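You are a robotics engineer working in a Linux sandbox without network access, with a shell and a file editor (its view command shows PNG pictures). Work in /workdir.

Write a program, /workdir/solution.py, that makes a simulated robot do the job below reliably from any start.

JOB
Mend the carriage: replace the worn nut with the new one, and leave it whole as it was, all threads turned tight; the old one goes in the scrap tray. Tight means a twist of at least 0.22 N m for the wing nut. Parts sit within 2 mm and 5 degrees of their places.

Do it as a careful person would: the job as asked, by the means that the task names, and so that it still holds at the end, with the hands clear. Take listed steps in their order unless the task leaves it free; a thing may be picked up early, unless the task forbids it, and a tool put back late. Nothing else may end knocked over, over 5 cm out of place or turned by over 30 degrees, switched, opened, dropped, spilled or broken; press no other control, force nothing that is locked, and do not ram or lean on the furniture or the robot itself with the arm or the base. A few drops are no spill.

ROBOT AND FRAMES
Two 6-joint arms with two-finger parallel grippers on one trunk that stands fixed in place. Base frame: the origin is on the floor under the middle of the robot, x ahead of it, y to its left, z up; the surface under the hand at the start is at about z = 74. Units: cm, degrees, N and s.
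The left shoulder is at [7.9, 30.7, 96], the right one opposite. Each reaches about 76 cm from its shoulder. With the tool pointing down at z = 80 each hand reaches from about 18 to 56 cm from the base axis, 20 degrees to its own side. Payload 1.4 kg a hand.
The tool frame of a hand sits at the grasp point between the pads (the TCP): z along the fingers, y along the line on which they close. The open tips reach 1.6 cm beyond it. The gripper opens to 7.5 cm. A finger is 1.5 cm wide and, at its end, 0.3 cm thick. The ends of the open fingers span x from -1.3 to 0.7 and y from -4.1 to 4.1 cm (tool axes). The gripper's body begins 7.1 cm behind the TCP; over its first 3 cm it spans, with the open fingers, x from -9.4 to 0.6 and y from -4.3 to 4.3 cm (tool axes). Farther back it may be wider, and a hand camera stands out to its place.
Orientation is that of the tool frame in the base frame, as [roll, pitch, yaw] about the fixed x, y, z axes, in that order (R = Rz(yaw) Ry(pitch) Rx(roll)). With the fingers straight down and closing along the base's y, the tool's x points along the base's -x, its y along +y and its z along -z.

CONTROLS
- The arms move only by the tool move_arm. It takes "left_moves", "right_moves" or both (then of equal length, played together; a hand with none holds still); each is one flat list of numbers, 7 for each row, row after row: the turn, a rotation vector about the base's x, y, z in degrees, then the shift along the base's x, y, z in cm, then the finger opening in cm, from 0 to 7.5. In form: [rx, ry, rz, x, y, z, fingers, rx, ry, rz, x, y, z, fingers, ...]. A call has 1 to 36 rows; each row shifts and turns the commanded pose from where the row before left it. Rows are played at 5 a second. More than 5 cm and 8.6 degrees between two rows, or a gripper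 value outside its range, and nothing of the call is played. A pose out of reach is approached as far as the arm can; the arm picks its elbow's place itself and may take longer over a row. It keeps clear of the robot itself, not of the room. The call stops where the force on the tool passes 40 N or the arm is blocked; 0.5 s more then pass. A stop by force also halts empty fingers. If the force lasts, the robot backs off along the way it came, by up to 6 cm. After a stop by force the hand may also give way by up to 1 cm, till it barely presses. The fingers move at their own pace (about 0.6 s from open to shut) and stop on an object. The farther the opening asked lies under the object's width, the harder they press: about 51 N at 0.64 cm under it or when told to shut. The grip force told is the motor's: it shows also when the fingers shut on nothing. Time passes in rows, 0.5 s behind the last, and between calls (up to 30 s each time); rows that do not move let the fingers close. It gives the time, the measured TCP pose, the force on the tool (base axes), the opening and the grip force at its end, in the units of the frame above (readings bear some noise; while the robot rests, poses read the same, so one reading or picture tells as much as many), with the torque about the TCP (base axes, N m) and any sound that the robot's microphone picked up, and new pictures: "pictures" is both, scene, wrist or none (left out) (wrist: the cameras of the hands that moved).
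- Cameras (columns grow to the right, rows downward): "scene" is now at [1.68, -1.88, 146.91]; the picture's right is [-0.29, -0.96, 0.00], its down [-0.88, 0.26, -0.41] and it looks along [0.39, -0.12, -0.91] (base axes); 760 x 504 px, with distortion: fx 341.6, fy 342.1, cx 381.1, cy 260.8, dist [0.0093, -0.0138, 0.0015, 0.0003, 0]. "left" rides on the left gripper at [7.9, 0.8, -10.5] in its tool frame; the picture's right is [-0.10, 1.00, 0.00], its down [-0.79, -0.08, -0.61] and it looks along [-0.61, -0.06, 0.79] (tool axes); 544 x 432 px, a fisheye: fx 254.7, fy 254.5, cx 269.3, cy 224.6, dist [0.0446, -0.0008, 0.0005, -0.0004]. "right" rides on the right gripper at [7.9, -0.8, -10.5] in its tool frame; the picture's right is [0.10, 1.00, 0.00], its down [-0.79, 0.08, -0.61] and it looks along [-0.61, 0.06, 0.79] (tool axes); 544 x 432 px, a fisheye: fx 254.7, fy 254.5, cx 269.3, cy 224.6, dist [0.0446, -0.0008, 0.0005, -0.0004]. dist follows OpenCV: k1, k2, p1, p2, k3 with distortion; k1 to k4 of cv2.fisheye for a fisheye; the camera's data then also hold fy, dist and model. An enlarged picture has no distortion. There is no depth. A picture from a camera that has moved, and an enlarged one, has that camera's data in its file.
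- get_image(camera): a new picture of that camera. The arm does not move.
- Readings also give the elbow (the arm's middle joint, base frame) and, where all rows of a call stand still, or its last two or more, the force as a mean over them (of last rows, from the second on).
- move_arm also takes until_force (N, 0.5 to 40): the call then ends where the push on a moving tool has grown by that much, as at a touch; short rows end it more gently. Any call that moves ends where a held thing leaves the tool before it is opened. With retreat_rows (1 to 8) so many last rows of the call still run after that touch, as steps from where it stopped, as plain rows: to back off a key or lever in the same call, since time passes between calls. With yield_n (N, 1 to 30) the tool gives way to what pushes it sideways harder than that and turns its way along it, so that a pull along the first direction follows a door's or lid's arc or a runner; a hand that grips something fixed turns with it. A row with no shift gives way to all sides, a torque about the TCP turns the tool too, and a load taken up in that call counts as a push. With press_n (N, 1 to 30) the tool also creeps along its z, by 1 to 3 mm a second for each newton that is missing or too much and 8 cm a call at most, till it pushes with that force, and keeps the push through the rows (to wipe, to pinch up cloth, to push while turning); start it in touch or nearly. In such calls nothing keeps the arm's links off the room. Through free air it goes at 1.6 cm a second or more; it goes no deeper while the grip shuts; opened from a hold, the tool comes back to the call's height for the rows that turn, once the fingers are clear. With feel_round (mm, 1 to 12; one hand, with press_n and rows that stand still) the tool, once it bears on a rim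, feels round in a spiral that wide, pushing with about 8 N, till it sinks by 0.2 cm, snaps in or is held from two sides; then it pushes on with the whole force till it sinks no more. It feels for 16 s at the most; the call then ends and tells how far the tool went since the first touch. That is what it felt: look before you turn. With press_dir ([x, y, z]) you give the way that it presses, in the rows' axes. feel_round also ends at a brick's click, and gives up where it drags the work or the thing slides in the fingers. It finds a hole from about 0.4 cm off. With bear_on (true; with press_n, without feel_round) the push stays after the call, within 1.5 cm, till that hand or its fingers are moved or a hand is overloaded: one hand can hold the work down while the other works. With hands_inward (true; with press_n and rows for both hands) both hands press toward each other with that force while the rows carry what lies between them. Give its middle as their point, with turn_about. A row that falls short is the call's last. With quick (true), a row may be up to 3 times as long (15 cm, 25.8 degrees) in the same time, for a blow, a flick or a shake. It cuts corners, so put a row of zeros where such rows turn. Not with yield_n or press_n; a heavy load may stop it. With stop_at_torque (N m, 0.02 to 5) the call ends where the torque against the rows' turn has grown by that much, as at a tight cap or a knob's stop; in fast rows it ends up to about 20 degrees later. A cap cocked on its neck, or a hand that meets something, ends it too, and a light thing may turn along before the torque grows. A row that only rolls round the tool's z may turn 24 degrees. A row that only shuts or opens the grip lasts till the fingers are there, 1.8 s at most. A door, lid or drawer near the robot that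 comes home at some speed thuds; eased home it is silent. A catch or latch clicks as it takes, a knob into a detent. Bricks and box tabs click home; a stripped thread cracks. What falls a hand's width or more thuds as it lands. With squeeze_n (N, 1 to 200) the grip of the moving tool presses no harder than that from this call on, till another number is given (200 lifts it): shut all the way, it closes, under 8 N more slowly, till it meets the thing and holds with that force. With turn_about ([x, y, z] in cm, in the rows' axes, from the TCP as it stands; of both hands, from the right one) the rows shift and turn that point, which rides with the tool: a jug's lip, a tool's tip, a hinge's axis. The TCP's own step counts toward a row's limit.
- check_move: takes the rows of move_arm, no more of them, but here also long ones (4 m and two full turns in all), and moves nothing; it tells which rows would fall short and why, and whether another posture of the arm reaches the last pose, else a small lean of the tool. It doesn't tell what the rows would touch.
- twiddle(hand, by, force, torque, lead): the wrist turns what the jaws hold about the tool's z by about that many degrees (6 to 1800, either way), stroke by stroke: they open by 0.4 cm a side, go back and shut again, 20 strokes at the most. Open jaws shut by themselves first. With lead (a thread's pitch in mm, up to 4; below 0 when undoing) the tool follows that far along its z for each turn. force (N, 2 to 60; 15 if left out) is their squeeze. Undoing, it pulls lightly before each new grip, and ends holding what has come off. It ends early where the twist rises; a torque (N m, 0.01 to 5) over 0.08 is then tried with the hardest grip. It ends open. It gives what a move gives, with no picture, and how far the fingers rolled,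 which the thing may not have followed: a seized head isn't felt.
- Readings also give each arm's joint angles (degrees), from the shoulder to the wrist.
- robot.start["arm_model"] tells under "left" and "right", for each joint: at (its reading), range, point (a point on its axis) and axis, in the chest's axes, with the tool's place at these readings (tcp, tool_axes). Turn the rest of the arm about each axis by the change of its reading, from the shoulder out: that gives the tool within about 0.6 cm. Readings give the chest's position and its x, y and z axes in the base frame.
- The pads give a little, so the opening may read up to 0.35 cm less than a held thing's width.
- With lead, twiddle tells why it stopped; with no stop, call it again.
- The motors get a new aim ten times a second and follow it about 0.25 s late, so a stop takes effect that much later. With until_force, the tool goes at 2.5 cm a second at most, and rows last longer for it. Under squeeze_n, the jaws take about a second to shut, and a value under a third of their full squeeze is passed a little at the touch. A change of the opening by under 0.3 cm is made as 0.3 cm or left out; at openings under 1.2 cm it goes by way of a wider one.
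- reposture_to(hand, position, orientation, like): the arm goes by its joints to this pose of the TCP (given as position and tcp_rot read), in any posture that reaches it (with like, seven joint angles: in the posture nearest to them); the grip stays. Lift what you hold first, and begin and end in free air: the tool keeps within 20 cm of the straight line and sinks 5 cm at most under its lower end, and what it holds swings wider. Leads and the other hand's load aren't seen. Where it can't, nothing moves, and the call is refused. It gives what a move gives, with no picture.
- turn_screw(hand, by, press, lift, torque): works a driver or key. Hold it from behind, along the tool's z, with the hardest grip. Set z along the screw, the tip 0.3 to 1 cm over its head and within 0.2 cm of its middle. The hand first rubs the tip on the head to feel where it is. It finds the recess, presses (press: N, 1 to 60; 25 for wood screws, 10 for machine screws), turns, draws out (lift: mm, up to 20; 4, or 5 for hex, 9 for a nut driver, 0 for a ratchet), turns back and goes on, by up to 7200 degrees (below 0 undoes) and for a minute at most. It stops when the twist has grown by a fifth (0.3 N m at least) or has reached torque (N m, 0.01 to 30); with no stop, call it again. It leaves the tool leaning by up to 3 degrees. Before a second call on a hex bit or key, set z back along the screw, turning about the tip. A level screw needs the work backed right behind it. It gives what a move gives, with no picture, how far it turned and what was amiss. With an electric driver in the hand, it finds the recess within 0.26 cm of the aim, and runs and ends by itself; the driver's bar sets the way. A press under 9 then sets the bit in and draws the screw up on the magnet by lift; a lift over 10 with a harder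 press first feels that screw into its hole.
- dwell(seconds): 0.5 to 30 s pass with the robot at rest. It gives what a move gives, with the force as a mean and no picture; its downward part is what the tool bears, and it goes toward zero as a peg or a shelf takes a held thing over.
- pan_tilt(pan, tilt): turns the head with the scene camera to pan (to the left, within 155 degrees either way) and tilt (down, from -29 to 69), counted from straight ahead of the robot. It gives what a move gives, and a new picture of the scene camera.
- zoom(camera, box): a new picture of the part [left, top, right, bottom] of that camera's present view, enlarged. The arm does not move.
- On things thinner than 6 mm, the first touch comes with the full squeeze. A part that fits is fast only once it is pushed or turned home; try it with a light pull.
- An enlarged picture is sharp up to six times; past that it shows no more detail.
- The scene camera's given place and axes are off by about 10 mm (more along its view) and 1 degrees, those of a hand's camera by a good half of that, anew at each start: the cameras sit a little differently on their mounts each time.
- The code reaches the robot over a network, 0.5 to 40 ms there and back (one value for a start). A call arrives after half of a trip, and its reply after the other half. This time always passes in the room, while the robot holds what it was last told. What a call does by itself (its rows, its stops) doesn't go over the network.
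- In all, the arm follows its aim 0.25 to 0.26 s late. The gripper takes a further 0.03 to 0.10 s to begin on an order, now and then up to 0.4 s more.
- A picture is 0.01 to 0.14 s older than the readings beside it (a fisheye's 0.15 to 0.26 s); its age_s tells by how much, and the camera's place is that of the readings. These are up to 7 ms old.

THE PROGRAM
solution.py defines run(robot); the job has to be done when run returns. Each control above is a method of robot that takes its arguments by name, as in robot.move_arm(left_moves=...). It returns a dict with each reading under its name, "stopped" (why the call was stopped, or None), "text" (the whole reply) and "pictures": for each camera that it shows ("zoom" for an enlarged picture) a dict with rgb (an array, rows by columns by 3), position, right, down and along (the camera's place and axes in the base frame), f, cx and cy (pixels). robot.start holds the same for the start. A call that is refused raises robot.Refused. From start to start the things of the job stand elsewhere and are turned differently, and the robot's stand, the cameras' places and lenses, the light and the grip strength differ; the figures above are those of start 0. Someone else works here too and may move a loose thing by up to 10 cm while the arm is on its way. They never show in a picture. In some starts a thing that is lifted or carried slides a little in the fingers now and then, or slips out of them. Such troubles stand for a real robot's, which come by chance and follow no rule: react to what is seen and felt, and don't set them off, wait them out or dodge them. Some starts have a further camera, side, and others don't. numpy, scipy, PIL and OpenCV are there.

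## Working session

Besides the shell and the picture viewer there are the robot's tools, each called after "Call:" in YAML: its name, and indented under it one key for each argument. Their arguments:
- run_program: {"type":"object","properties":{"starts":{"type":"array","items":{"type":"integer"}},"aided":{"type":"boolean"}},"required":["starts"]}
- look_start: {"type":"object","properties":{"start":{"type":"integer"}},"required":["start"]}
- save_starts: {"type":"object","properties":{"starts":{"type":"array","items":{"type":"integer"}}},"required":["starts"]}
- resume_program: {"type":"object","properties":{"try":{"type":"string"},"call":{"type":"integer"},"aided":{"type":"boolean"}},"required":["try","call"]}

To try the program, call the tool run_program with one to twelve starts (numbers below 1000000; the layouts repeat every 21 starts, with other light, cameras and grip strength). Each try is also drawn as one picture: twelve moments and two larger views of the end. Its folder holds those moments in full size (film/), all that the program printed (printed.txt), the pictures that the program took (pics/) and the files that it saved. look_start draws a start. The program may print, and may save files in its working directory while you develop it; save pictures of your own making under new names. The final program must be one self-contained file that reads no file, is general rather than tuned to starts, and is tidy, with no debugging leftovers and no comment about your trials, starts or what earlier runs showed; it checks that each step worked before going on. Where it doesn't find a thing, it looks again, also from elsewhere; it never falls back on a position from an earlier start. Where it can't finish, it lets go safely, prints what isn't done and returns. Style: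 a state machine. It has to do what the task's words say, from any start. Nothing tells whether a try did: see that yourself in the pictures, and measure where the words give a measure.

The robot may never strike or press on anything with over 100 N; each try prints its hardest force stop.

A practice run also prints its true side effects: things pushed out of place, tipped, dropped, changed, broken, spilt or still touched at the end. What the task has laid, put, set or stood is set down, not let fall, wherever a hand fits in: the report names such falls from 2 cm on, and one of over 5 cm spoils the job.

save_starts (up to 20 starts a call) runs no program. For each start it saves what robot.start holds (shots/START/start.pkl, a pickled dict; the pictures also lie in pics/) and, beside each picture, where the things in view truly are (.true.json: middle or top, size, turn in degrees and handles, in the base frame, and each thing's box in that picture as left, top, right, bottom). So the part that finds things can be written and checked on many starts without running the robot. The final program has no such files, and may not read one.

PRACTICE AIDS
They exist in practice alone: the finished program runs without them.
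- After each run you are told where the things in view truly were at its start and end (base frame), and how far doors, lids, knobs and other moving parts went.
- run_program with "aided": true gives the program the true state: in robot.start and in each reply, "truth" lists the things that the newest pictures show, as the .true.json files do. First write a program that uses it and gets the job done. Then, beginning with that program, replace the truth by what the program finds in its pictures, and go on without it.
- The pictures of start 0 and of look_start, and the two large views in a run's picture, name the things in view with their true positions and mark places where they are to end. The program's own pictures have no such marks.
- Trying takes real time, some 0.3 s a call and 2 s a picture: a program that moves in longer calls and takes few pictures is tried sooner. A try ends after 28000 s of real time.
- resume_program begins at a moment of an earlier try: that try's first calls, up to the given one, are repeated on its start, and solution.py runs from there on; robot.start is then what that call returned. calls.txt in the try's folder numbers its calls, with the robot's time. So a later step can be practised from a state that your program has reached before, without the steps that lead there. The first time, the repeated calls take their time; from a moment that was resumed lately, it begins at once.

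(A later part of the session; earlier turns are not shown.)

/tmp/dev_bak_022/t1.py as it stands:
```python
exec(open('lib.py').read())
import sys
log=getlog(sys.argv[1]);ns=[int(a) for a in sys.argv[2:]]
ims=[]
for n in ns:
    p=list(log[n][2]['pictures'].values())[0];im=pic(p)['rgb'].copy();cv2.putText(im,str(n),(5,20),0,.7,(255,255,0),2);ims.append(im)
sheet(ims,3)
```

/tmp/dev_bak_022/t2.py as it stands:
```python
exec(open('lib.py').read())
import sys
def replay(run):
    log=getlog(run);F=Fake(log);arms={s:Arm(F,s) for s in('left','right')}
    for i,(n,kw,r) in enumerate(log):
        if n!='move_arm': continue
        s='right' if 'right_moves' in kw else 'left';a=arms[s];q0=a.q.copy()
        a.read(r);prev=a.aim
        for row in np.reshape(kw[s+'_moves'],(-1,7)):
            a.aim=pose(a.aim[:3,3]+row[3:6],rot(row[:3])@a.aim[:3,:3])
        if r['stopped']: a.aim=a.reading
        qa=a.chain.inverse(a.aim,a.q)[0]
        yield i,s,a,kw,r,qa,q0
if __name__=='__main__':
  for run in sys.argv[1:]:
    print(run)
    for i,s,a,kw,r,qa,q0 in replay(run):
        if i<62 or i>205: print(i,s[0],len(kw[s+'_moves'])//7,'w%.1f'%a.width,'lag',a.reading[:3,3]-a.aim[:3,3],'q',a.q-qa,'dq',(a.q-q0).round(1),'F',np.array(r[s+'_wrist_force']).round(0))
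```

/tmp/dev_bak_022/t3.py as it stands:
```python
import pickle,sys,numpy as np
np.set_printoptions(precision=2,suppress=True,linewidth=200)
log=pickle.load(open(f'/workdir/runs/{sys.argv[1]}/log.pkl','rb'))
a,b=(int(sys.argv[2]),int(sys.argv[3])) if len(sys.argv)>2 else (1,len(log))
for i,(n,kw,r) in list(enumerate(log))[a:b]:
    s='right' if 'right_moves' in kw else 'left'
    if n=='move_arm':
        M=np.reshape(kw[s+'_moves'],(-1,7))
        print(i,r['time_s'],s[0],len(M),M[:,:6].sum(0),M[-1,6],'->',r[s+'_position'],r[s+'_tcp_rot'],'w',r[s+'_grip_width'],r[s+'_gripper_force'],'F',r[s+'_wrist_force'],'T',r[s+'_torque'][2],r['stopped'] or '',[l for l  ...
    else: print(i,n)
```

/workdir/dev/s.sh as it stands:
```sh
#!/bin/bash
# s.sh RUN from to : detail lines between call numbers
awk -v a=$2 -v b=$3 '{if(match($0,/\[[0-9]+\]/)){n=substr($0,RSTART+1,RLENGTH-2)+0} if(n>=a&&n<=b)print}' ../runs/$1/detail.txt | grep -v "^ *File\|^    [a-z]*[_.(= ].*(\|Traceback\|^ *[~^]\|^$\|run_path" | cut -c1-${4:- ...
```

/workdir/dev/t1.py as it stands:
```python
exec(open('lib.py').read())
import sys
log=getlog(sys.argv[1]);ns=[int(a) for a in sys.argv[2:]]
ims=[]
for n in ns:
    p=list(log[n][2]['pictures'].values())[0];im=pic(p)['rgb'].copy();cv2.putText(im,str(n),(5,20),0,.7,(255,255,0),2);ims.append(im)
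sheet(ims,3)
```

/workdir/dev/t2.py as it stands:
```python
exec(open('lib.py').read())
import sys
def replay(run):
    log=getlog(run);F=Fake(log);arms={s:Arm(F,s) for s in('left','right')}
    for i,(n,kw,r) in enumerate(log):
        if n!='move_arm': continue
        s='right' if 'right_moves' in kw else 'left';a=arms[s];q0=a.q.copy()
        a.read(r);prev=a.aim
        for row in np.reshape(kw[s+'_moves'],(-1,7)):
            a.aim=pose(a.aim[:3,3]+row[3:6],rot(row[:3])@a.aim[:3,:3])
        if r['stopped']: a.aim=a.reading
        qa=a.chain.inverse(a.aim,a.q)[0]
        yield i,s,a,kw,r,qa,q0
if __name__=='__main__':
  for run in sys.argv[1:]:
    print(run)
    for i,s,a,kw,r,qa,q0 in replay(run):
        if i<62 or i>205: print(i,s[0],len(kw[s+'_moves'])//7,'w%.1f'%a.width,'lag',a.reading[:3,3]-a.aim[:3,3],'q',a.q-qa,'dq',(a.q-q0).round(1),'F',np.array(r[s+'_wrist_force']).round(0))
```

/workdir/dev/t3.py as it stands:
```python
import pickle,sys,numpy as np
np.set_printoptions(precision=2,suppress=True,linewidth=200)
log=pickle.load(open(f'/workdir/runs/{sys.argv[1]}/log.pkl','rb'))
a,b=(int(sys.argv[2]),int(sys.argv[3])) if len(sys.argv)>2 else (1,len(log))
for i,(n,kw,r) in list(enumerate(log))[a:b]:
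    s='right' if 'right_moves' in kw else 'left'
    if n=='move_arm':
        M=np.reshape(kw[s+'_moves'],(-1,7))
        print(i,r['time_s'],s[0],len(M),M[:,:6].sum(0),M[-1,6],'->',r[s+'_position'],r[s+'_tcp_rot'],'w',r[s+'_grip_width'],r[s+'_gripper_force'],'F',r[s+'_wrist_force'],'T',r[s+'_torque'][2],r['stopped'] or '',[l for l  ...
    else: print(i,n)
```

Call:
run_program:
  starts: [11,17,18,4,6,8,9,10]
  aided: true

```text
start 11: the program ran to its end; ended at 664 s after 488 calls; force stops 1, the hardest at 40 N; side effects: none; picture: runs/028_start11/film.png
truly, at the start (base frame, cm): new nut middle [34.2, 20.6, 76.0], turned 153.0 degrees; keeper plate middle [53.5, 17.0, 78.4], turned -90.0 degrees; wing nut middle [53.5, 23.4, 79.9], turned -90.0 degrees; wing nut middle [53.5, 10.6, 79.9], turned -90.0 degrees; worn nut middle [53.5, 17.0, 79.2], turned -90.0 degrees; scrap tray top [56.0, -19.0, 74.4], turned -93.0 degrees; scrap tray middle [56.0, -19.0, 75.4], turned -93.0 degrees
truly, at the end (base frame, cm): new nut middle [53.5, 17.0, 79.2], turned 90.0 degrees; keeper plate middle [34.5, 7.2, 74.4], turned -90.0 degrees; wing nut middle [42.1, 27.8, 75.1], turned -91.0 degrees; wing nut middle [42.1, 10.1, 75.1], turned -120.0 degrees; worn nut middle [56.5, -19.3, 76.4], turned -122.0 degrees; scrap tray top [56.0, -19.0, 74.4], turned -93.0 degrees; leaflet middle [84.5, 9.1, 87.3], turned -103.0 degrees; scrap tray middle [56.0, -19.0, 75.4], turned -93.0 degrees
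seat_new_nut: the left arm was stopped: stopped in row 1 (left hand): the force on the tool passed its limit at 40 N (the readings are from after the stop); the commanded pose is now the measured one
  at call 475
seat_new_nut: the new nut did not come up with the hand
  at call 480
seat_new_nut: the new nut did not come up with the hand
  at call 484
seat_new_nut: the new nut did not come up with the hand
  at call 488
STOPPED

start 17: the program ran to its end; ended at 934 s after 682 calls; force stops 0; side effects: carriage wing1 is still touched; picture: runs/028_start17/film.png
truly, at the start (base frame, cm): new nut middle [53.1, 32.8, 76.0], turned 135.0 degrees; keeper plate middle [53.5, 12.0, 78.4], turned -90.0 degrees; wing nut middle [53.5, 18.4, 79.9], turned -90.0 degrees; wing nut middle [53.5, 5.6, 79.9], turned -90.0 degrees; worn nut middle [53.5, 12.0, 79.2], turned -90.0 degrees; scrap tray top [56.0, -24.0, 74.4], turned -93.0 degrees; scrap tray middle [56.0, -24.0, 75.4], turned -93.0 degrees
truly, at the end (base frame, cm): new nut middle [53.5, 12.0, 79.2], turned 90.0 degrees; keeper plate middle [53.5, 11.9, 78.4], turned -90.0 degrees; wing nut middle [41.3, 18.4, 75.1], turned -107.0 degrees; wing nut middle [53.5, 5.6, 80.4], turned -175.0 degrees; worn nut middle [56.4, -24.3, 76.4], turned -128.0 degrees; scrap tray top [56.0, -24.0, 74.4], turned -93.0 degrees; leaflet middle [74.1, 12.5, 87.3], turned -78.0 degrees; scrap tray middle [56.0, -24.0, 75.4], turned -93.0 degrees
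take_off_wing_nuts: the grip on a wing nut missed
  at call 151
put_on_wing_nuts: the grip on a wing nut missed
  at call 591
put_on_wing_nuts: the grip on a wing nut missed
  at call 665
put_on_wing_nuts: the grip on a wing nut missed
  at call 682
STOPPED

start 18: the program ran to its end; ended at 1078 s after 725 calls; force stops 0; side effects: none; picture: runs/028_start18/film.png
truly, at the start (base frame, cm): new nut middle [60.4, 13.3, 76.0], turned 80.0 degrees; keeper plate middle [48.5, 12.0, 78.4], turned -90.0 degrees; wing nut middle [48.5, 18.4, 79.9], turned -90.0 degrees; wing nut middle [48.5, 5.6, 79.9], turned -90.0 degrees; worn nut middle [48.5, 12.0, 79.2], turned -90.0 degrees; scrap tray top [51.0, -24.0, 74.4], turned -93.0 degrees; scrap tray middle [51.0, -24.0, 75.4], turned -93.0 degrees
truly, at the end (base frame, cm): new nut middle [48.5, 12.0, 79.2], turned 90.0 degrees; keeper plate middle [48.5, 12.0, 78.4], turned -90.0 degrees; wing nut middle [48.5, 18.4, 79.9], turned -130.0 degrees; wing nut middle [48.5, 5.6, 79.9], turned -150.0 degrees; worn nut middle [51.8, -24.0, 76.4], turned -115.0 degrees; scrap tray top [51.0, -24.0, 74.4], turned -93.0 degrees; scrap tray middle [51.0, -24.0, 75.4], turned -93.0 degrees

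start 4: the program ran to its end; ended at 1063 s after 715 calls; force stops 0; side effects: none; picture: runs/028_start4/film.png
truly, at the start (base frame, cm): new nut middle [34.4, 23.9, 76.0], turned -9.0 degrees; keeper plate middle [48.5, 12.0, 78.4], turned -90.0 degrees; wing nut middle [48.5, 18.4, 79.9], turned -90.0 degrees; wing nut middle [48.5, 5.6, 79.9], turned -90.0 degrees; worn nut middle [48.5, 12.0, 79.2], turned -90.0 degrees; scrap tray top [51.0, -24.0, 74.4], turned -93.0 degrees; scrap tray middle [51.0, -24.0, 75.4], turned -93.0 degrees
truly, at the end (base frame, cm): new nut middle [48.5, 12.1, 79.2], turned -90.0 degrees; keeper plate middle [48.4, 12.1, 78.4], turned -90.0 degrees; wing nut middle [48.5, 18.4, 79.9], turned -128.0 degrees; wing nut middle [48.5, 5.6, 79.9], turned -140.0 degrees; worn nut middle [51.9, -23.9, 76.4], turned -116.0 degrees; scrap tray top [51.0, -24.0, 74.4], turned -93.0 degrees; scrap tray middle [51.0, -24.0, 75.4], turned -93.0 degrees

start 6: the program ran to its end; ended at 1018 s after 684 calls; force stops 0; side effects: none; picture: runs/028_start6/film.png
truly, at the start (base frame, cm): new nut middle [61.5, 14.6, 76.0], turned -122.0 degrees; keeper plate middle [48.5, 12.0, 78.4], turned -90.0 degrees; wing nut middle [48.5, 18.4, 79.9], turned -90.0 degrees; wing nut middle [48.5, 5.6, 79.9], turned -90.0 degrees; worn nut middle [48.5, 12.0, 79.2], turned -90.0 degrees; scrap tray top [51.0, -24.0, 74.4], turned -93.0 degrees; scrap tray middle [51.0, -24.0, 75.4], turned -93.0 degrees
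truly, at the end (base frame, cm): new nut middle [48.5, 11.9, 79.2], turned -90.0 degrees; keeper plate middle [48.5, 12.0, 78.4], turned -90.0 degrees; wing nut middle [48.5, 18.4, 79.9], turned -128.0 degrees; wing nut middle [48.5, 5.6, 79.9], turned -140.0 degrees; worn nut middle [52.1, -24.2, 76.4], turned -120.0 degrees; scrap tray top [51.0, -24.0, 74.4], turned -93.0 degrees; scrap tray middle [51.0, -24.0, 75.4], turned -93.0 degrees

start 8: the program ran to its end; ended at 1082 s after 746 calls; force stops 0; side effects: none; picture: runs/028_start8/film.png
truly, at the start (base frame, cm): new nut middle [43.2, 28.9, 76.0], turned -153.0 degrees; keeper plate middle [48.5, 2.0, 78.4], turned -90.0 degrees; wing nut middle [48.5, 8.4, 79.9], turned -90.0 degrees; wing nut middle [48.5, -4.4, 79.9], turned -90.0 degrees; worn nut middle [48.5, 2.0, 79.2], turned -90.0 degrees; scrap tray top [51.0, -34.0, 74.4], turned -93.0 degrees; leaflet middle [72.1, 9.7, 87.3], turned -88.0 degrees; scrap tray middle [51.0, -34.0, 75.4], turned -93.0 degrees
truly, at the end (base frame, cm): new nut middle [48.5, 2.0, 79.2], turned -90.0 degrees; keeper plate middle [48.5, 2.0, 78.4], turned -90.0 degrees; wing nut middle [48.5, 8.4, 79.9], turned -137.0 degrees; wing nut middle [48.5, -4.4, 79.9], turned -108.0 degrees; worn nut middle [51.5, -34.3, 76.4], turned -122.0 degrees; scrap tray top [51.0, -34.0, 74.4], turned -93.0 degrees; scrap tray middle [51.0, -34.0, 75.4], turned -93.0 degrees

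start 9: the program ran to its end; ended at 1143 s after 776 calls; force stops 0; side effects: none; picture: runs/028_start9/film.png
truly, at the start (base frame, cm): new nut middle [40.8, 19.6, 76.0], turned 40.0 degrees; keeper plate middle [53.5, 17.0, 78.4], turned -90.0 degrees; wing nut middle [53.5, 23.4, 79.9], turned -90.0 degrees; wing nut middle [53.5, 10.6, 79.9], turned -90.0 degrees; worn nut middle [53.5, 17.0, 79.2], turned -90.0 degrees; scrap tray top [56.0, -19.0, 74.4], turned -93.0 degrees; scrap tray middle [56.0, -19.0, 75.4], turned -93.0 degrees
truly, at the end (base frame, cm): new nut middle [53.5, 17.0, 79.2], turned 90.0 degrees; keeper plate middle [53.5, 17.0, 78.4], turned -90.0 degrees; wing nut middle [53.5, 23.4, 79.9], turned -123.0 degrees; wing nut middle [53.5, 10.6, 79.9], turned -135.0 degrees; worn nut middle [56.4, -19.2, 76.4], turned -138.0 degrees; scrap tray top [56.0, -19.0, 74.4], turned -93.0 degrees; scrap tray middle [56.0, -19.0, 75.4], turned -93.0 degrees
scrap_worn_nut: the worn nut is not where it was
  at call 327

start 10: the program ran to its end; ended at 1078 s after 729 calls; force stops 0; side effects: none; picture: runs/028_start10/film.png
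truly, at the start (base frame, cm): new nut middle [34.6, 28.8, 76.0], turned 73.0 degrees; keeper plate middle [48.5, 12.0, 78.4], turned -90.0 degrees; wing nut middle [48.5, 18.4, 79.9], turned -90.0 degrees; wing nut middle [48.5, 5.6, 79.9], turned -90.0 degrees; worn nut middle [48.5, 12.0, 79.2], turned -90.0 degrees; scrap tray top [51.0, -24.0, 74.4], turned -93.0 degrees; scrap tray middle [51.0, -24.0, 75.4], turned -93.0 degrees
truly, at the end (base frame, cm): new nut middle [48.5, 12.0, 79.2], turned 90.0 degrees; keeper plate middle [48.4, 12.1, 78.4], turned -90.0 degrees; wing nut middle [48.5, 18.4, 79.9], turned -135.0 degrees; wing nut middle [48.5, 5.6, 79.9], turned -146.0 degrees; worn nut middle [52.2, -24.1, 76.4], turned -122.0 degrees; scrap tray top [51.1, -24.0, 74.4], turned -93.0 degrees; scrap tray middle [51.1, -24.0, 75.4], turned -93.0 degrees
```

```bash
cd /workdir/dev; ./s.sh 028_start11 440 490 200; python3 t3.py 028_start11 462 482
```

```text
  [440] l carriage 263 1.00 off [ 0.75  1.8  -0.1  -1.11  0.16 -0.86]
  [441] l new nut 64 0.90 [0.95 0.2  5.52] h0.3 t4.2 held, slid [ 0.02  0.   -0.02 -0.    0.    0.  ] [([53.9, 17.3, 80.3], 90.0, 6)]
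  [441] INSERT new nut [3.31 2.58 0.33 0.95 0.2  2.32] lag [-0.28  0.13 -0.63] F [5.4, -1.1, -1.6] [([53.9, 17.3, 80.3], 90.0, 6)]
  [447] l carriage 119 0.50 off [ 1.65  1.08  1.05  0.46 -0.09  0.09]
  [448] l carriage 218 1.00 off [-0.44 -1.49 -0.04  0.77 -0.29  0.82]
  [449] l new nut 65 0.92 [-0.37  0.44  4.11] h0.3 t6.8 held, slid [ 0.48 -0.14  0.29  0.01  0.03 -0.  ] [([53.3, 17.2, 80.0], 90.0, 7)]
  [449] INSERT new nut [ 5.48  4.1   0.35 -0.37  0.44  0.91] lag [1.53 0.07 1.41] F [4.0, -0.3, 4.3] [([53.3, 17.2, 80.0], 90.0, 7)]
  [454] l new nut 64 0.90 [-0.37  0.43  4.08] h0.3 t7.5 held, slid [ 0.13  0.32 -0.1  -0.02  0.01  0.  ] [([53.3, 17.2, 79.9], 90.0, 7)]
  [454] INSERT new nut [ 5.59  5.    0.33 -0.37  0.43  0.88] lag [1.33 0.26 2.28] F [1.4, 0.7, 6.5] [([53.3, 17.2, 79.9], 90.0, 7)]
  [467] l new nut 63 0.89 [-0.28  0.32  4.01] h-0.5 t10.3 held, slid [ 0.94  3.45 -0.67 -0.18  0.05  0.03] [([53.5, 17.1, 79.8], 89.0, 10)]
  [467] INSERT new nut [ 7.02  7.53 -0.45 -0.28  0.32  0.81] lag [0.88 0.8  3.85] F [2.0, 1.1, 11.1] [([53.5, 17.1, 79.8], 89.0, 10)]
  [473] l new nut 68 0.96 [-0.07  0.06  3.57] h-0.7 t6.6 held, slid [-0.95 -2.47 -0.29  0.1  -0.04  0.02] [([53.6, 16.9, 79.4], 89.0, 7)]
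  [473] INSERT new nut [ 5.18  4.06 -0.71 -0.07  0.06  0.37] lag [1.09 0.46 4.36] F [0.3, 1.2, 12.0] [([53.6, 16.9, 79.4], 89.0, 7)]
   # 475 stops so far: 1, the hardest at 40 N
   # 475 stopped in row 1 (left hand): the force on the tool passed its limit at 40 N (the readings are from after the stop); the commanded pose is now the measured one
seat_new_nut: the left arm was stopped: stopped in row 1 (left hand): the force on the tool passed its limit at 40 N (the readings are from after the stop); the commanded pose is now the measured one
  TB send < grip < release < insert < put_on_seat < seat_new_nut < run
  at call 475
  [476] l new nut 95 0.93 [-0.2   0.15  3.41] h0.2 t0.6 held, slid [ 0.74  0.29 -0.06 -0.18  0.2   0.71] [([53.5, 17.0, 79.2], 90.0, 0)]
   # 477 stops so far: 1, the hardest at 40 N
   # 478 stops so far: 1, the hardest at 40 N
   # 479 stops so far: 1, the hardest at 40 N
  [480] l new nut 100 0.93 [0.04 0.09 3.37] h0.2 t0.4 held, slid [-0.28 -0.59 -0.02  0.33 -0.09 -1.33] [([53.5, 17.0, 79.2], 90.0, 0)]
seat_new_nut: the new nut did not come up with the hand
  TB lift_clear < recover < run
  at call 480
  [481] l new nut 98 0.92 [0.06 0.08 3.33] h-0.1 t0.2 held, slid [-0.09  0.13 -0.26  0.02 -0.01 -0.03] [([53.5, 17.0, 79.2], 90.0, 0)]
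   # 482 stops so far: 1, the hardest at 40 N
   # 483 stops so far: 1, the hardest at 40 N
  [484] l new nut 101 0.94 [0.09 0.15 3.36] h0.2 t0.2 held, slid [-0.04 -0.09  0.23  0.05 -0.01 -1.18] [([53.5, 17.0, 79.2], 90.0, 0)]
seat_new_nut: the new nut did not come up with the hand
  TB lift_clear < recover < run
  at call 484
  [485] l new nut 103 0.95 [0.09 0.15 3.33] h0.2 t0.2 held, slid [-0.    0.04 -0.01 -0.    0.   -0.03] [([53.5, 17.0, 79.2], 90.0, 0)]
   # 486 stops so far: 1, the hardest at 40 N
   # 487 stops so far: 1, the hardest at 40 N
  [488] l new nut 106 0.98 [0.06 0.05 3.33] h0.2 t0.2 held, slid [ 0.03  0.08  0.05 -0.01  0.01 -1.15] [([53.5, 17.0, 79.2], 90.0, 0)]
seat_new_nut: the new nut did not come up with the hand
  TB lift_clear < recover < run
  at call 488
STOPPED
462 645.2 l 3 [-0.08 -0.3  -0.01  0.06 -0.12 -0.12] 0.0 -> [53.37, 17.05, 81.26] [177.5, 2.9, 164.6] w 3.46 52.9 F [-0.3, 3.4, 7.8] T -0.05  []
463 646.4 l 3 [-0.31 -0.31 -0.03 -0.04  0.09 -0.3 ] 0.0 -> [53.34, 17.06, 81.21] [177.5, 3.6, 164.6] w 3.46 53.2 F [-0.5, 1.5, 7.6] T -0.05  []
464 647.5 l 3 [-0.06 -0.05 -0.05 -0.02  0.09 -0.3 ] 0.0 -> [53.36, 17.03, 81.14] [177.5, 3.6, 164.6] w 3.46 52.9 F [-3.4, 2.7, 8.8] T -0.04  []
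465 648.6 l 3 [-0.01 -0.01 -0.06 -0.03  0.11 -0.3 ] 0.0 -> [53.41, 17.03, 81.1] [177.5, 3.8, 164.5] w 3.46 52.9 F [2.0, 1.1, 11.1] T 0.0  []
466 zoom
467 zoom
468 650.0 l 3 [ 0.   -0.   -0.    0.15 -0.15 -0.1 ] 0.0 -> [53.54, 16.84, 80.74] [177.9, 3.7, 164.6] w 3.46 53.3 F [0.5, 1.5, 9.7] T -0.02  []
469 651.1 l 3 [-0.29 -0.29  0.29 -0.18  0.17 -0.3 ] 0.0 -> [53.5, 16.86, 80.7] [177.9, 4.1, 164.6] w 3.46 53.1 F [0.9, 1.0, 10.8] T -0.04  []
470 652.3 l 3 [-0.05 -0.05  0.09 -0.15  0.16 -0.3 ] 0.0 -> [53.42, 16.9, 80.63] [178.0, 4.8, 164.7] w 3.46 52.5 F [-0.7, 1.6, 12.1] T 0.01  []
471 653.4 l 3 [ 0.    0.    0.   -0.03  0.01 -0.3 ] 0.0 -> [53.41, 16.89, 80.61] [178.0, 4.9, 164.7] w 3.46 52.7 F [0.3, 1.2, 12.0] T -0.01  []
472 zoom
473 zoom
474 654.8 l 4 [-5.08 -4.13  1.23 -0.18  0.22 -0.57] 0.0 -> [53.19, 17.13, 80.26] [-178.0, 10.0, 166.3] w 3.46 53.0 F [-1.9, 0.9, 14.8] T -0.01  []
475 655.6 l 1 [0. 0. 0. 0. 0. 0.] 5.2 -> [53.23, 17.13, 79.72] [-177.8, 10.4, 166.5] w 5.15 0.1 F [1.6, 0.2, -0.4] T 0.02 stopped in row 1 (left hand): the force on the tool passed its limit at 40 N (the readings are from after the stop); the commanded pose is now the measured one []
476 zoom
477 656.9 l 3 [-0.   -0.    0.    0.01  0.    0.8 ] 5.2 -> [53.2, 17.12, 79.81] [-177.8, 10.2, 166.5] w 5.15 0.1 F [0.1, -0.7, -0.5] T 0.02  []
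478 658.0 l 3 [-0.03 -0.12  0.    0.02  0.01  0.8 ] 5.2 -> [53.24, 17.09, 80.64] [-177.8, 10.3, 166.5] w 5.15 0.1 F [-0.2, -0.2, -1.9] T 0.04  []
479 659.2 l 3 [-0.02 -0.06  0.    0.    0.03  0.4 ] 5.2 -> [53.18, 17.15, 81.01] [-177.8, 10.2, 166.5] w 5.15 0.1 F [0.5, 0.0, -0.7] T 0.0  []
480 zoom
481 zoom
```

```bash
cd /workdir/dev; ./s.sh 028_start17 135 160 200; python3 t3.py 028_start17 140 153; ./s.sh 028_start17 570 595 200
```

```text
  [136] l wing nut 85 0.85 [-0.01 -6.38  5.22] h14.3 t0.9  [([53.5, 5.6, 80.3], 104.0, 0)]
    grip yaw -75 hub w 1.58 h 0.415 lag [0.   0.   0.57] t 187.0
  [142] l wing nut 96 0.90 [-0.01 -6.39  5.26] h103.4 t0.4  [([53.5, 5.6, 80.4], -166.0, 0)]
    grip yaw -76 tips w 3.72 h 0.458 lag [0.   0.   0.57] t 196.7
  [148] l wing nut 91 0.90 [-0.01 -6.39  5.28] h13.9 t1.6  [([53.5, 5.6, 80.4], -76.0, 0)]
take_off_wing_nuts: the grip on a wing nut missed
  TB grip < undo < take_off_wing_nuts < run
  at call 151
STATE take_off_wing_nuts call 154 t 212.1 cpu 15
WINDOW left 18 -82.5 22.5
  [158] l carriage 60 0.80 off [-0.    0.14  0.01 -0.01 -0.   -0.  ]
  [160] l wing nut 84 0.89 [ 0.   -6.38  5.31] h13.8 t0.4  [([53.5, 5.6, 80.4], -76.0, 0)]
140 191.3 l 1 [0. 0. 0. 0. 0. 0.] 5.4 -> [53.17, 5.47, 81.09] [-177.9, 17.7, -164.2] w 5.39 0.0 F [-1.1, -0.1, 0.5] T 0.02  []
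141 193.6 l 8 [ -0.99  -2.3  -89.93   0.31   0.68   0.72] 5.4 -> [53.46, 6.04, 82.21] [-179.0, 20.0, 105.5] w 5.39 0.0 F [6.5, -3.1, -0.5] T 0.03  []
142 zoom
143 195.2 l 4 [-0.17  0.21 -0.31 -0.04  0.16 -0.33] 5.4 -> [53.38, 6.22, 81.78] [-178.5, 19.8, 105.3] w 5.39 0.1 F [-0.7, -0.2, -0.1] T 0.0  []
144 196.7 l 1 [0. 0. 0. 0. 0. 0.] 0.0 -> [53.34, 6.2, 81.89] [-178.3, 20.1, 105.3] w 3.72 29.9 F [-4.9, 1.5, 0.6] T 0.01  []
145 199.7 l 12 [ 1.03  2.09 90.23 -0.23 -0.79  0.05] 0.0 -> [53.07, 5.45, 81.93] [-177.9, 17.3, -164.4] w 3.72 30.0 F [-7.1, 4.5, 0.4] T -0.06  []
146 201.0 l 1 [0. 0. 0. 0. 0. 0.] 5.4 -> [53.12, 5.47, 81.98] [-177.8, 17.3, -164.4] w 5.42 0.0 F [1.2, -0.3, -0.4] T -0.02  []
147 203.1 l 8 [ -0.96  -2.28 -89.92   0.29   0.64  -0.46] 5.4 -> [53.52, 6.11, 81.33] [-179.1, 20.2, 105.4] w 5.42 0.0 F [3.6, -1.6, 0.3] T -0.01  []
148 zoom
149 204.7 l 4 [-0.06  0.35  0.12 -0.11  0.09  0.21] 5.4 -> [53.3, 6.21, 81.26] [-178.5, 19.9, 105.6] w 5.42 0.0 F [-1.6, 1.6, -0.2] T -0.01  []
150 206.3 l 4 [-0.15 -0.09  0.13  0.07  0.01  0.28] 5.4 -> [53.28, 6.22, 81.57] [-178.2, 20.0, 106.0] w 5.42 0.0 F [-7.8, 3.4, 0.1] T -0.06  []
151 209.0 l 1 [0. 0. 0. 0. 0. 0.] 0.0 -> [53.48, 6.12, 82.24] [-178.5, 20.4, 105.8] w 0.0 21.1 F [-1.1, 0.5, 0.1] T -0.01  []
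152 209.9 l 1 [0. 0. 0. 0. 0. 0.] 1.6 -> [53.77, 6.08, 82.25] [-179.4, 20.5, 105.5] w 1.61 0.1 F [0.6, -0.1, 0.2] T -0.01  []
  [572] l carriage 150 0.99 off [-0.21 -0.39 -0.22  0.03 -0.18  0.24]
STATE put_on_wing_nuts call 572 t 780.5 cpu 36
WINDOW left 18 -82.5 22.5
  [578] l keeper plate 106 1.00 [ 0.03 -0.06  4.02] h-0.0 t0.2  [([53.5, 11.9, 78.4], -90.0, 0)]
  [579] l wing nut 100 0.96 [ 0.   -6.41  5.53] h149.2 t0.1  [([53.5, 5.6, 80.6], -121.0, 0)]
  [581] l carriage 41 1.00 off [ 0.34  0.1   0.23 -0.    0.02 -0.07]
  [581] l wing nut 97 0.91 [-0.01 -6.42  5.51] h149.0 t0.4  [([53.5, 5.6, 80.6], -121.0, 0)]
    grip yaw -30 tips w 3.72 h 0.707 lag [0.13 0.   0.91] t 791.5
    twists -82 3.72 8
  [587] l wing nut 94 0.93 [-0.   -6.43  5.49] h98.2 t0.4  [([53.5, 5.6, 80.6], -172.0, 0)]
put_on_wing_nuts: the grip on a wing nut missed
  TB grip < do_up < put_on_wing_nuts < run
  at call 591
STATE put_on_wing_nuts call 594 t 807.5 cpu 38
STATE put_on_wing_nuts call 594 t 807.5 cpu 38
WINDOW left 18 -82.5 22.5
```

```bash
cd /workdir/dev; cat t6.py; python3 t6.py 028_start17 132 153; python3 t6.py 028_start17 580 592;  python3 t6.py 028_start17 655 666
```

```text
exec(open('t2.py').read().split("if __name__")[0].replace("if r['stopped']: a.aim","if r['stopped'] or 'out of reach' in r['text']: a.aim"))
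run,a0,a1=sys.argv[1],int(sys.argv[2]),int(sys.argv[3])
for i,s,a,kw,r,qa,q0 in replay(run):
    if a0<=i<a1: print(i,s[0],len(kw[s+'_moves'])//7,'w%.1f'%a.width,'lag',a.reading[:3,3]-a.aim[:3,3],'qlag',(a.q-qa).round(1),'q',a.q.round(1),'read',np.array(r[s+'_joint angles'])[[1,3,4]],'F',np.array(r[s+'_wrist_force']).round(0),(r['stopped'] or '')[:20],'OOR'*('out of reach' in r['text']))
132 l 1 w3.7 lag [-0.04 -0.17  0.35] qlag [ 0.3  0.6 -1.9  1.6  0.3  0.1] q [ 25.1  63.4  44.4  60.4  73.7 -49.4] read [63.4 44.5 60.4] F [ 8. -4.  1.]  
133 l 13 w3.7 lag [-0.1  -0.19  0.32] qlag [-0.1  0.4 -1.5  1.5 -1.  -0.1] q [27.6 61.7 47.8 56.5 99.8 41.6] read [61.6 48.2 56.2] F [-5.  3.  1.]  
134 l 1 w5.4 lag [-0.09 -0.15  0.35] qlag [-0.2  0.2 -1.3  1.3 -1.1 -0.2] q [27.5 61.6 48.1 56.3 99.7 41.5] read [61.5 48.2 56.2] F [-0.  0.  0.]  
135 l 8 w5.4 lag [ 0.09 -0.12  0.62] qlag [ 0.1 -0.2 -1.   0.9  0.3  0.2] q [ 25.2  63.1  44.9  59.4  74.2 -47.5] read [63.2 44.7 59.4] F [-3.  2. -0.]  
137 l 4 w5.4 lag [ 0.08 -0.15  0.57] qlag [ 0.2  0.1 -1.5  1.3  0.2 -0. ] q [ 25.1  63.4  45.   59.3  74.  -47.6] read [63.5 44.9 59.3] F [-2.  1.  1.]  
138 l 1 w1.6 lag [ 0.11 -0.13  0.27] qlag [ 0.1  0.3 -1.2  0.8  0.  -0.1] q [ 25.1  63.6  45.3  58.8  73.9 -47.7] read [63.5 45.5 58.7] F [ 4. -2.  1.]  
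139 l 12 w1.6 lag [ 0.08 -0.14  0.25] qlag [ 0.   0.3 -1.1  0.7 -0.2  0. ] q [ 27.7  61.8  49.   54.9 100.6  41.9] read [61.7 49.2 54.7] F [-5.  4.  1.]  
140 l 1 w5.4 lag [ 0.13 -0.07  0.27] qlag [-0.1  0.2 -0.9  0.6 -0.3 -0.1] q [ 27.6  61.7  49.1  54.7 100.5  41.8] read [61.7 49.2 54.7] F [-1. -0.  0.]  
141 l 8 w5.4 lag [ 0.11 -0.18  0.66] qlag [ 0.2  0.  -1.5  1.2  0.4  0.1] q [ 25.3  63.1  43.7  60.6  74.3 -47.6] read [63.1 43.8 60.4] F [ 6. -3. -0.]  
143 l 4 w5.4 lag [ 0.07 -0.16  0.57] qlag [ 0.3  0.5 -2.2  1.8  0.5  0. ] q [ 25.1  63.6  43.7  60.7  74.1 -48.2] read [63.6 43.7 60.6] F [-1. -0. -0.]  
144 l 1 w3.7 lag [ 0.03 -0.18  0.68] qlag [ 0.2  0.2 -2.   1.8  0.1 -0. ] q [ 25.   63.4  43.9  60.7  73.7 -48.2] read [63.3 44.1 60.6] F [-5.  2.  1.]  
145 l 12 w3.7 lag [-0.01 -0.14  0.66] qlag [-0.1  0.2 -2.   1.9 -0.7 -0.2] q [ 27.6  61.5  47.5  56.8 100.2  41.6] read [61.6 47.3 56.9] F [-7.  4.  0.]  
146 l 1 w5.4 lag [ 0.04 -0.12  0.71] qlag [-0.1  0.2 -2.1  1.9 -0.7 -0.3] q [ 27.5  61.5  47.4  56.8 100.1  41.5] read [61.6 47.4 56.8] F [ 1. -0. -0.]  
147 l 8 w5.4 lag [ 0.15 -0.12  0.52] qlag [ 0.1 -0.2 -0.7  0.5  0.2 -0.1] q [ 25.2  63.2  45.6  58.4  74.2 -47.8] read [63.3 45.5 58.5] F [ 4. -2.  0.]  
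149 l 4 w5.4 lag [ 0.04 -0.11  0.24] qlag [ 0.2  0.1 -0.7  0.5  0.3 -0.1] q [ 25.1  63.3  45.5  59.   74.  -47.8] read [63.3 45.6 58.9] F [-2.  2. -0.]  
150 l 4 w5.4 lag [-0.04 -0.11  0.26] qlag [ 0.2  0.2 -1.   1.   0.2  0.1] q [ 25.1  63.3  44.8  59.8  73.8 -47.5] read [63.3 44.8 59.8] F [-8.  3.  0.]  
151 l 1 w0.0 lag [ 0.16 -0.21  0.93] qlag [ 0.1  0.2 -2.4  1.9  0.  -0.1] q [ 25.   63.2  43.4  60.8  73.7 -47.6] read [63.3 43.4 60.8] F [-1.  0.  0.]  
152 l 1 w1.6 lag [ 0.45 -0.25  0.94] qlag [ 0.2  0.1 -2.2  1.1  0.5 -0.1] q [ 25.1  63.2  43.6  60.   74.2 -47.7] read [63.1 43.8 59.9] F [ 1. -0.  0.]  
580 l 8 w5.4 lag [0.38 0.01 1.05] qlag [ 0.   0.2 -2.8  2.4  0.6 -0.1] q [26.2 56.8 55.2 48.2 86.3 -3. ] read [56.7 55.3 48.1] F [-1. -0.  1.]  
582 l 4 w5.4 lag [0.38 0.03 0.91] qlag [-0.   0.4 -2.9  2.4  0.4 -0.3] q [26.2 57.7 55.2 48.1 86.3 -3.1] read [57.6 55.3 48. ] F [-0. -0.  0.]  
583 l 1 w3.7 lag [0.35 0.03 0.86] qlag [-0.1  0.5 -2.9  2.5  0.3 -0.3] q [26.1 57.8 55.1 48.2 86.2 -3. ] read [57.7 55.3 48. ] F [ 2. -0.  1.]  
584 l 7 w3.7 lag [ 0.08 -0.04  1.  ] qlag [-0.   0.1 -2.5  2.3  0.1  0.8] q [ 25.1  64.4  41.9  63.1  72.7 -54.6] read [64.2 42.3 62.8] F [-5.  2.  0.]  
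585 l 1 w5.4 lag [ 0.09 -0.06  1.02] qlag [-0.   0.  -2.3  2.1  0.   1. ] q [ 25.   64.3  42.1  62.9  72.6 -54.4] read [64.2 42.3 62.8] F [ 1. -1.  1.]  
586 l 8 w5.4 lag [0.31 0.11 0.96] qlag [-0.2  0.2 -2.5  2.2 -0.  -0.5] q [27.  60.6 50.1 53.1 98.1 33.6] read [60.6 50.  53.1] F [-2.  0.  0.]  
588 l 4 w5.4 lag [0.21 0.25 0.32] qlag [-0.3  0.9 -2.5  2.1  0.2 -0.3] q [27.4 60.9 50.6 53.4 98.7 35.1] read [60.9 50.6 53.4] F [-3.  2. -0.]  
589 l 4 w5.4 lag [0.25 0.19 0.55] qlag [-0.2  1.1 -3.4  2.8  0.1 -0.3] q [27.5 60.5 49.4 54.7 98.7 35.7] read [60.5 49.5 54.6] F [ 7. -4. -1.]  
590 l 4 w5.4 lag [0.21 0.18 0.53] qlag [-0.3  1.2 -3.6  3.1 -0.  -0.4] q [27.5 60.5 50.  54.2 98.6 35.7] read [60.5 50.1 54.1] F [ 2. -1. -0.]  
591 l 1 w0.0 lag [0.37 0.16 1.27] qlag [-0.2  0.  -2.9  2.7  0.4 -0.2] q [27.6 59.3 50.7 53.7 99.1 36. ] read [59.3 50.8 53.6] F [2. 0. 1.]  
655 l 4 w5.4 lag [0.3  0.12 0.37] qlag [-0.3  1.2 -3.2  2.4 -0.1 -0.3] q [27.4 60.8 49.8 54.2 98.5 34.6] read [60.8 49.9 54.1] F [ 1. -0.  0.]  
656 l 4 w5.4 lag [0.23 0.16 0.06] qlag [-0.3  1.5 -3.2  2.4 -0.2 -0.4] q [27.6 60.6 50.  54.1 98.7 34.7] read [60.7 49.9 54.2] F [-0.  1.  0.]  
657 l 4 w5.4 lag [0.2  0.04 0.11] qlag [-0.1  1.5 -3.2  2.3  0.1 -0.5] q [27.9 60.2 50.  54.1 99.1 34.7] read [60.3 49.9 54.2] F [-1.  1. -1.]  
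658 l 1 w3.7 lag [0.22 0.13 0.45] qlag [-0.1  0.9 -2.8  2.3  0.5 -0.2] q [27.9 59.6 50.4 54.1 99.5 35. ] read [59.7 50.3 54.2] F [ 7. -3.  1.]  
659 l 12 w3.7 lag [0.01 0.18 0.39] qlag [ 0.1 -0.1 -0.8  1.   1.1  0.1] q [ 25.4  64.6  40.6  64.5  74.  -55.4] read [64.7 40.4 64.6] F [-6.  2.  1.]  
660 l 1 w5.4 lag [0.14 0.02 0.55] qlag [ 0.1  0.2 -1.7  1.4  0.6  0.2] q [ 25.4  64.9  39.6  64.9  73.6 -55.4] read [64.9 39.8 64.7] F [-2.  1. -0.]  
661 l 8 w5.4 lag [0.48 0.07 0.67] qlag [-0.3  1.1 -3.7  2.6  0.  -0.3] q [27.2 61.6 48.2 54.3 98.5 33.9] read [61.6 48.3 54.3] F [ 4. -2. -0.]  
663 l 4 w5.4 lag [0.22 0.14 0.15] qlag [-0.2  1.6 -3.5  2.7 -0.1 -0.5] q [27.5 61.  50.6 53.3 98.4 34. ] read [61.1 50.5 53.4] F [ 3. -0.  1.]  
664 l 4 w5.4 lag [0.26 0.07 0.18] qlag [-0.2  1.6 -3.5  2.6  0.  -0.2] q [27.6 60.4 50.7 53.2 98.6 34.6] read [60.3 50.8 53.2] F [-1.  1. -0.]  
665 l 1 w0.1 lag [0.38 0.02 0.83] qlag [-0.1  0.5 -2.9  2.2  0.3 -0.1] q [27.6 59.3 51.3 52.8 98.9 34.7] read [59.4 51.1 52.9] F [ 2. -0.  2.]  
```

```bash
cd /workdir/dev; python3 t3.py 028_start17 580 593; python3 t3.py 028_start17 655 667; python3 t1.py 028_start17 148 587 662 654; cat t5.py
```

```text
580 788.3 l 8 [-0.17  0.32  0.06 -0.07 -0.08 -3.73] 5.4 -> [53.24, 5.84, 82.76] [-177.4, 20.0, 150.6] w 5.42 0.0 F [-0.7, -0.1, 0.7] T -0.03  []
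581 zoom
582 789.9 l 4 [ 0.42  0.53  0.19 -0.14  0.07 -0.65] 5.4 -> [53.1, 5.93, 81.98] [-177.4, 19.2, 150.6] w 5.42 0.0 F [-0.4, -0.1, 0.2] T -0.05  []
583 791.5 l 1 [0. 0. 0. 0. 0. 0.] 0.0 -> [53.07, 5.93, 81.93] [-177.2, 19.1, 150.7] w 3.72 30.0 F [1.5, -0.4, 0.9] T 0.01  []
584 793.4 l 7 [  0.42  -2.1  -52.13   0.54   0.31  -0.21] 0.0 -> [53.34, 6.17, 81.86] [-178.8, 20.2, 98.9] w 3.72 29.7 F [-5.1, 1.5, 0.3] T 0.08  []
585 794.7 l 1 [0. 0. 0. 0. 0. 0.] 5.4 -> [53.35, 6.15, 81.88] [-178.8, 20.3, 99.1] w 5.42 0.2 F [0.9, -0.6, 0.6] T -0.02  []
586 796.9 l 8 [ 0.36  3.09 89.78 -0.15 -0.57 -0.18] 5.4 -> [53.42, 5.74, 81.64] [-177.5, 17.9, -171.9] w 5.42 0.0 F [-2.3, 0.4, 0.4] T -0.02  []
587 zoom
588 798.6 l 4 [ 0.13  0.18  1.01 -0.34 -0.2   0.09] 5.4 -> [52.98, 5.69, 81.09] [-178.2, 17.3, -170.8] w 5.42 0.1 F [-2.9, 2.5, -0.1] T -0.06  []
589 800.2 l 4 [-0.27 -0.3   0.43  0.01 -0.15  0.63] 5.4 -> [53.03, 5.47, 81.96] [-177.8, 17.5, -170.3] w 5.42 0.0 F [7.3, -3.6, -0.6] T -0.03  []
590 801.5 l 4 [-0.03 -0.12  0.16 -0.02  0.02 -0.23] 5.4 -> [52.97, 5.49, 81.7] [-177.8, 17.4, -170.3] w 5.42 0.0 F [1.8, -1.3, -0.3] T -0.01  []
591 804.4 l 1 [0. 0. 0. 0. 0. 0.] 0.0 -> [53.13, 5.47, 82.44] [-177.5, 18.4, -169.9] w 0.0 8.8 F [1.8, 0.4, 1.1] T -0.01  []
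592 805.3 l 1 [0. 0. 0. 0. 0. 0.] 1.6 -> [53.14, 5.43, 82.46] [-177.4, 18.4, -169.8] w 1.61 0.0 F [0.7, 0.2, 0.0] T 0.01  []
655 899.1 l 4 [ 0.16  0.09  0.38 -0.38 -0.08 -0.39] 5.4 -> [52.99, 5.58, 81.55] [-178.1, 17.3, -171.4] w 5.39 0.0 F [1.3, -0.3, 0.3] T 0.0  []
656 900.5 l 4 [ 0.02 -0.43  0.04 -0.01 -0.12  0.36] 5.4 -> [52.91, 5.51, 81.6] [-178.2, 17.4, -171.5] w 5.39 0.0 F [-0.3, 0.7, 0.2] T -0.01  []
657 901.8 l 4 [-0.05 -0.37  0.09  0.06 -0.06  0.3 ] 5.4 -> [52.94, 5.33, 81.95] [-178.3, 18.0, -171.7] w 5.39 0.0 F [-0.9, 0.7, -1.0] T -0.01  []
658 903.3 l 1 [0. 0. 0. 0. 0. 0.] 0.0 -> [52.96, 5.42, 82.29] [-178.4, 18.4, -171.3] w 3.72 30.9 F [6.7, -3.0, 0.7] T -0.06  []
659 906.3 l 12 [ -0.05  -1.84 -90.59   0.62   0.83  -0.01] 0.0 -> [53.37, 6.3, 82.22] [-179.6, 18.9, 97.8] w 3.72 30.9 F [-5.6, 1.7, 0.8] T 0.07  []
660 907.2 l 1 [0. 0. 0. 0. 0. 0.] 5.4 -> [53.5, 6.14, 82.38] [-179.6, 19.4, 97.8] w 5.42 0.0 F [-2.4, 0.9, -0.2] T 0.01  []
661 909.3 l 8 [ 0.25  2.88 89.97 -0.32 -0.58 -0.91] 5.4 -> [53.52, 5.61, 81.58] [-177.9, 17.8, -171.8] w 5.42 0.0 F [4.0, -2.3, -0.4] T 0.0  []
662 zoom
663 910.9 l 4 [-0.05 -0.03  0.12 -0.4  -0.08 -0.05] 5.4 -> [52.86, 5.6, 81.01] [-178.3, 17.1, -172.1] w 5.42 0.1 F [2.8, -0.1, 0.8] T -0.02  []
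664 912.3 l 4 [-0.25 -0.55  0.24  0.13 -0.07  0.51] 5.4 -> [53.03, 5.46, 81.55] [-177.9, 17.8, -171.5] w 5.42 0.1 F [-1.3, 1.3, -0.2] T -0.01  []
665 914.8 l 1 [0. 0. 0. 0. 0. 0.] 0.0 -> [53.15, 5.41, 82.2] [-177.6, 18.6, -171.3] w 0.09 0.1 F [1.8, -0.5, 2.1] T 0.03  []
666 915.7 l 1 [0. 0. 0. 0. 0. 0.] 1.6900000000000002 -> [53.18, 5.38, 82.2] [-177.4, 18.5, -171.2] w 1.67 0.1 F [-0.8, 0.3, 0.7] T 0.0  []
exec(open('t4.py').read().split("if __name__")[0])
ims=[]
for arg in sys.argv[1:]:
    run,*n=arg.split(':');b,a,t,s,v,log=rebuild(run,*map(int,n))
    t0=time.time()
    if t.holder:
        t.ride(a);b.see_held(a)
    else: b.sight(a,t,s['guesses'],s['offsets'],s['doubt'],v)
    m=LAST[0];print(arg,m.count,round(m.share,2),dp(a.camera@m.M),round(time.time()-t0,2))
    ims.append(label(overlay(m) if hasattr(m,'debug') else v.rgb.astype(np.uint8),f'{arg} {m and m.count} {m and m.share:.2f}'))
sheet(ims,3)
```

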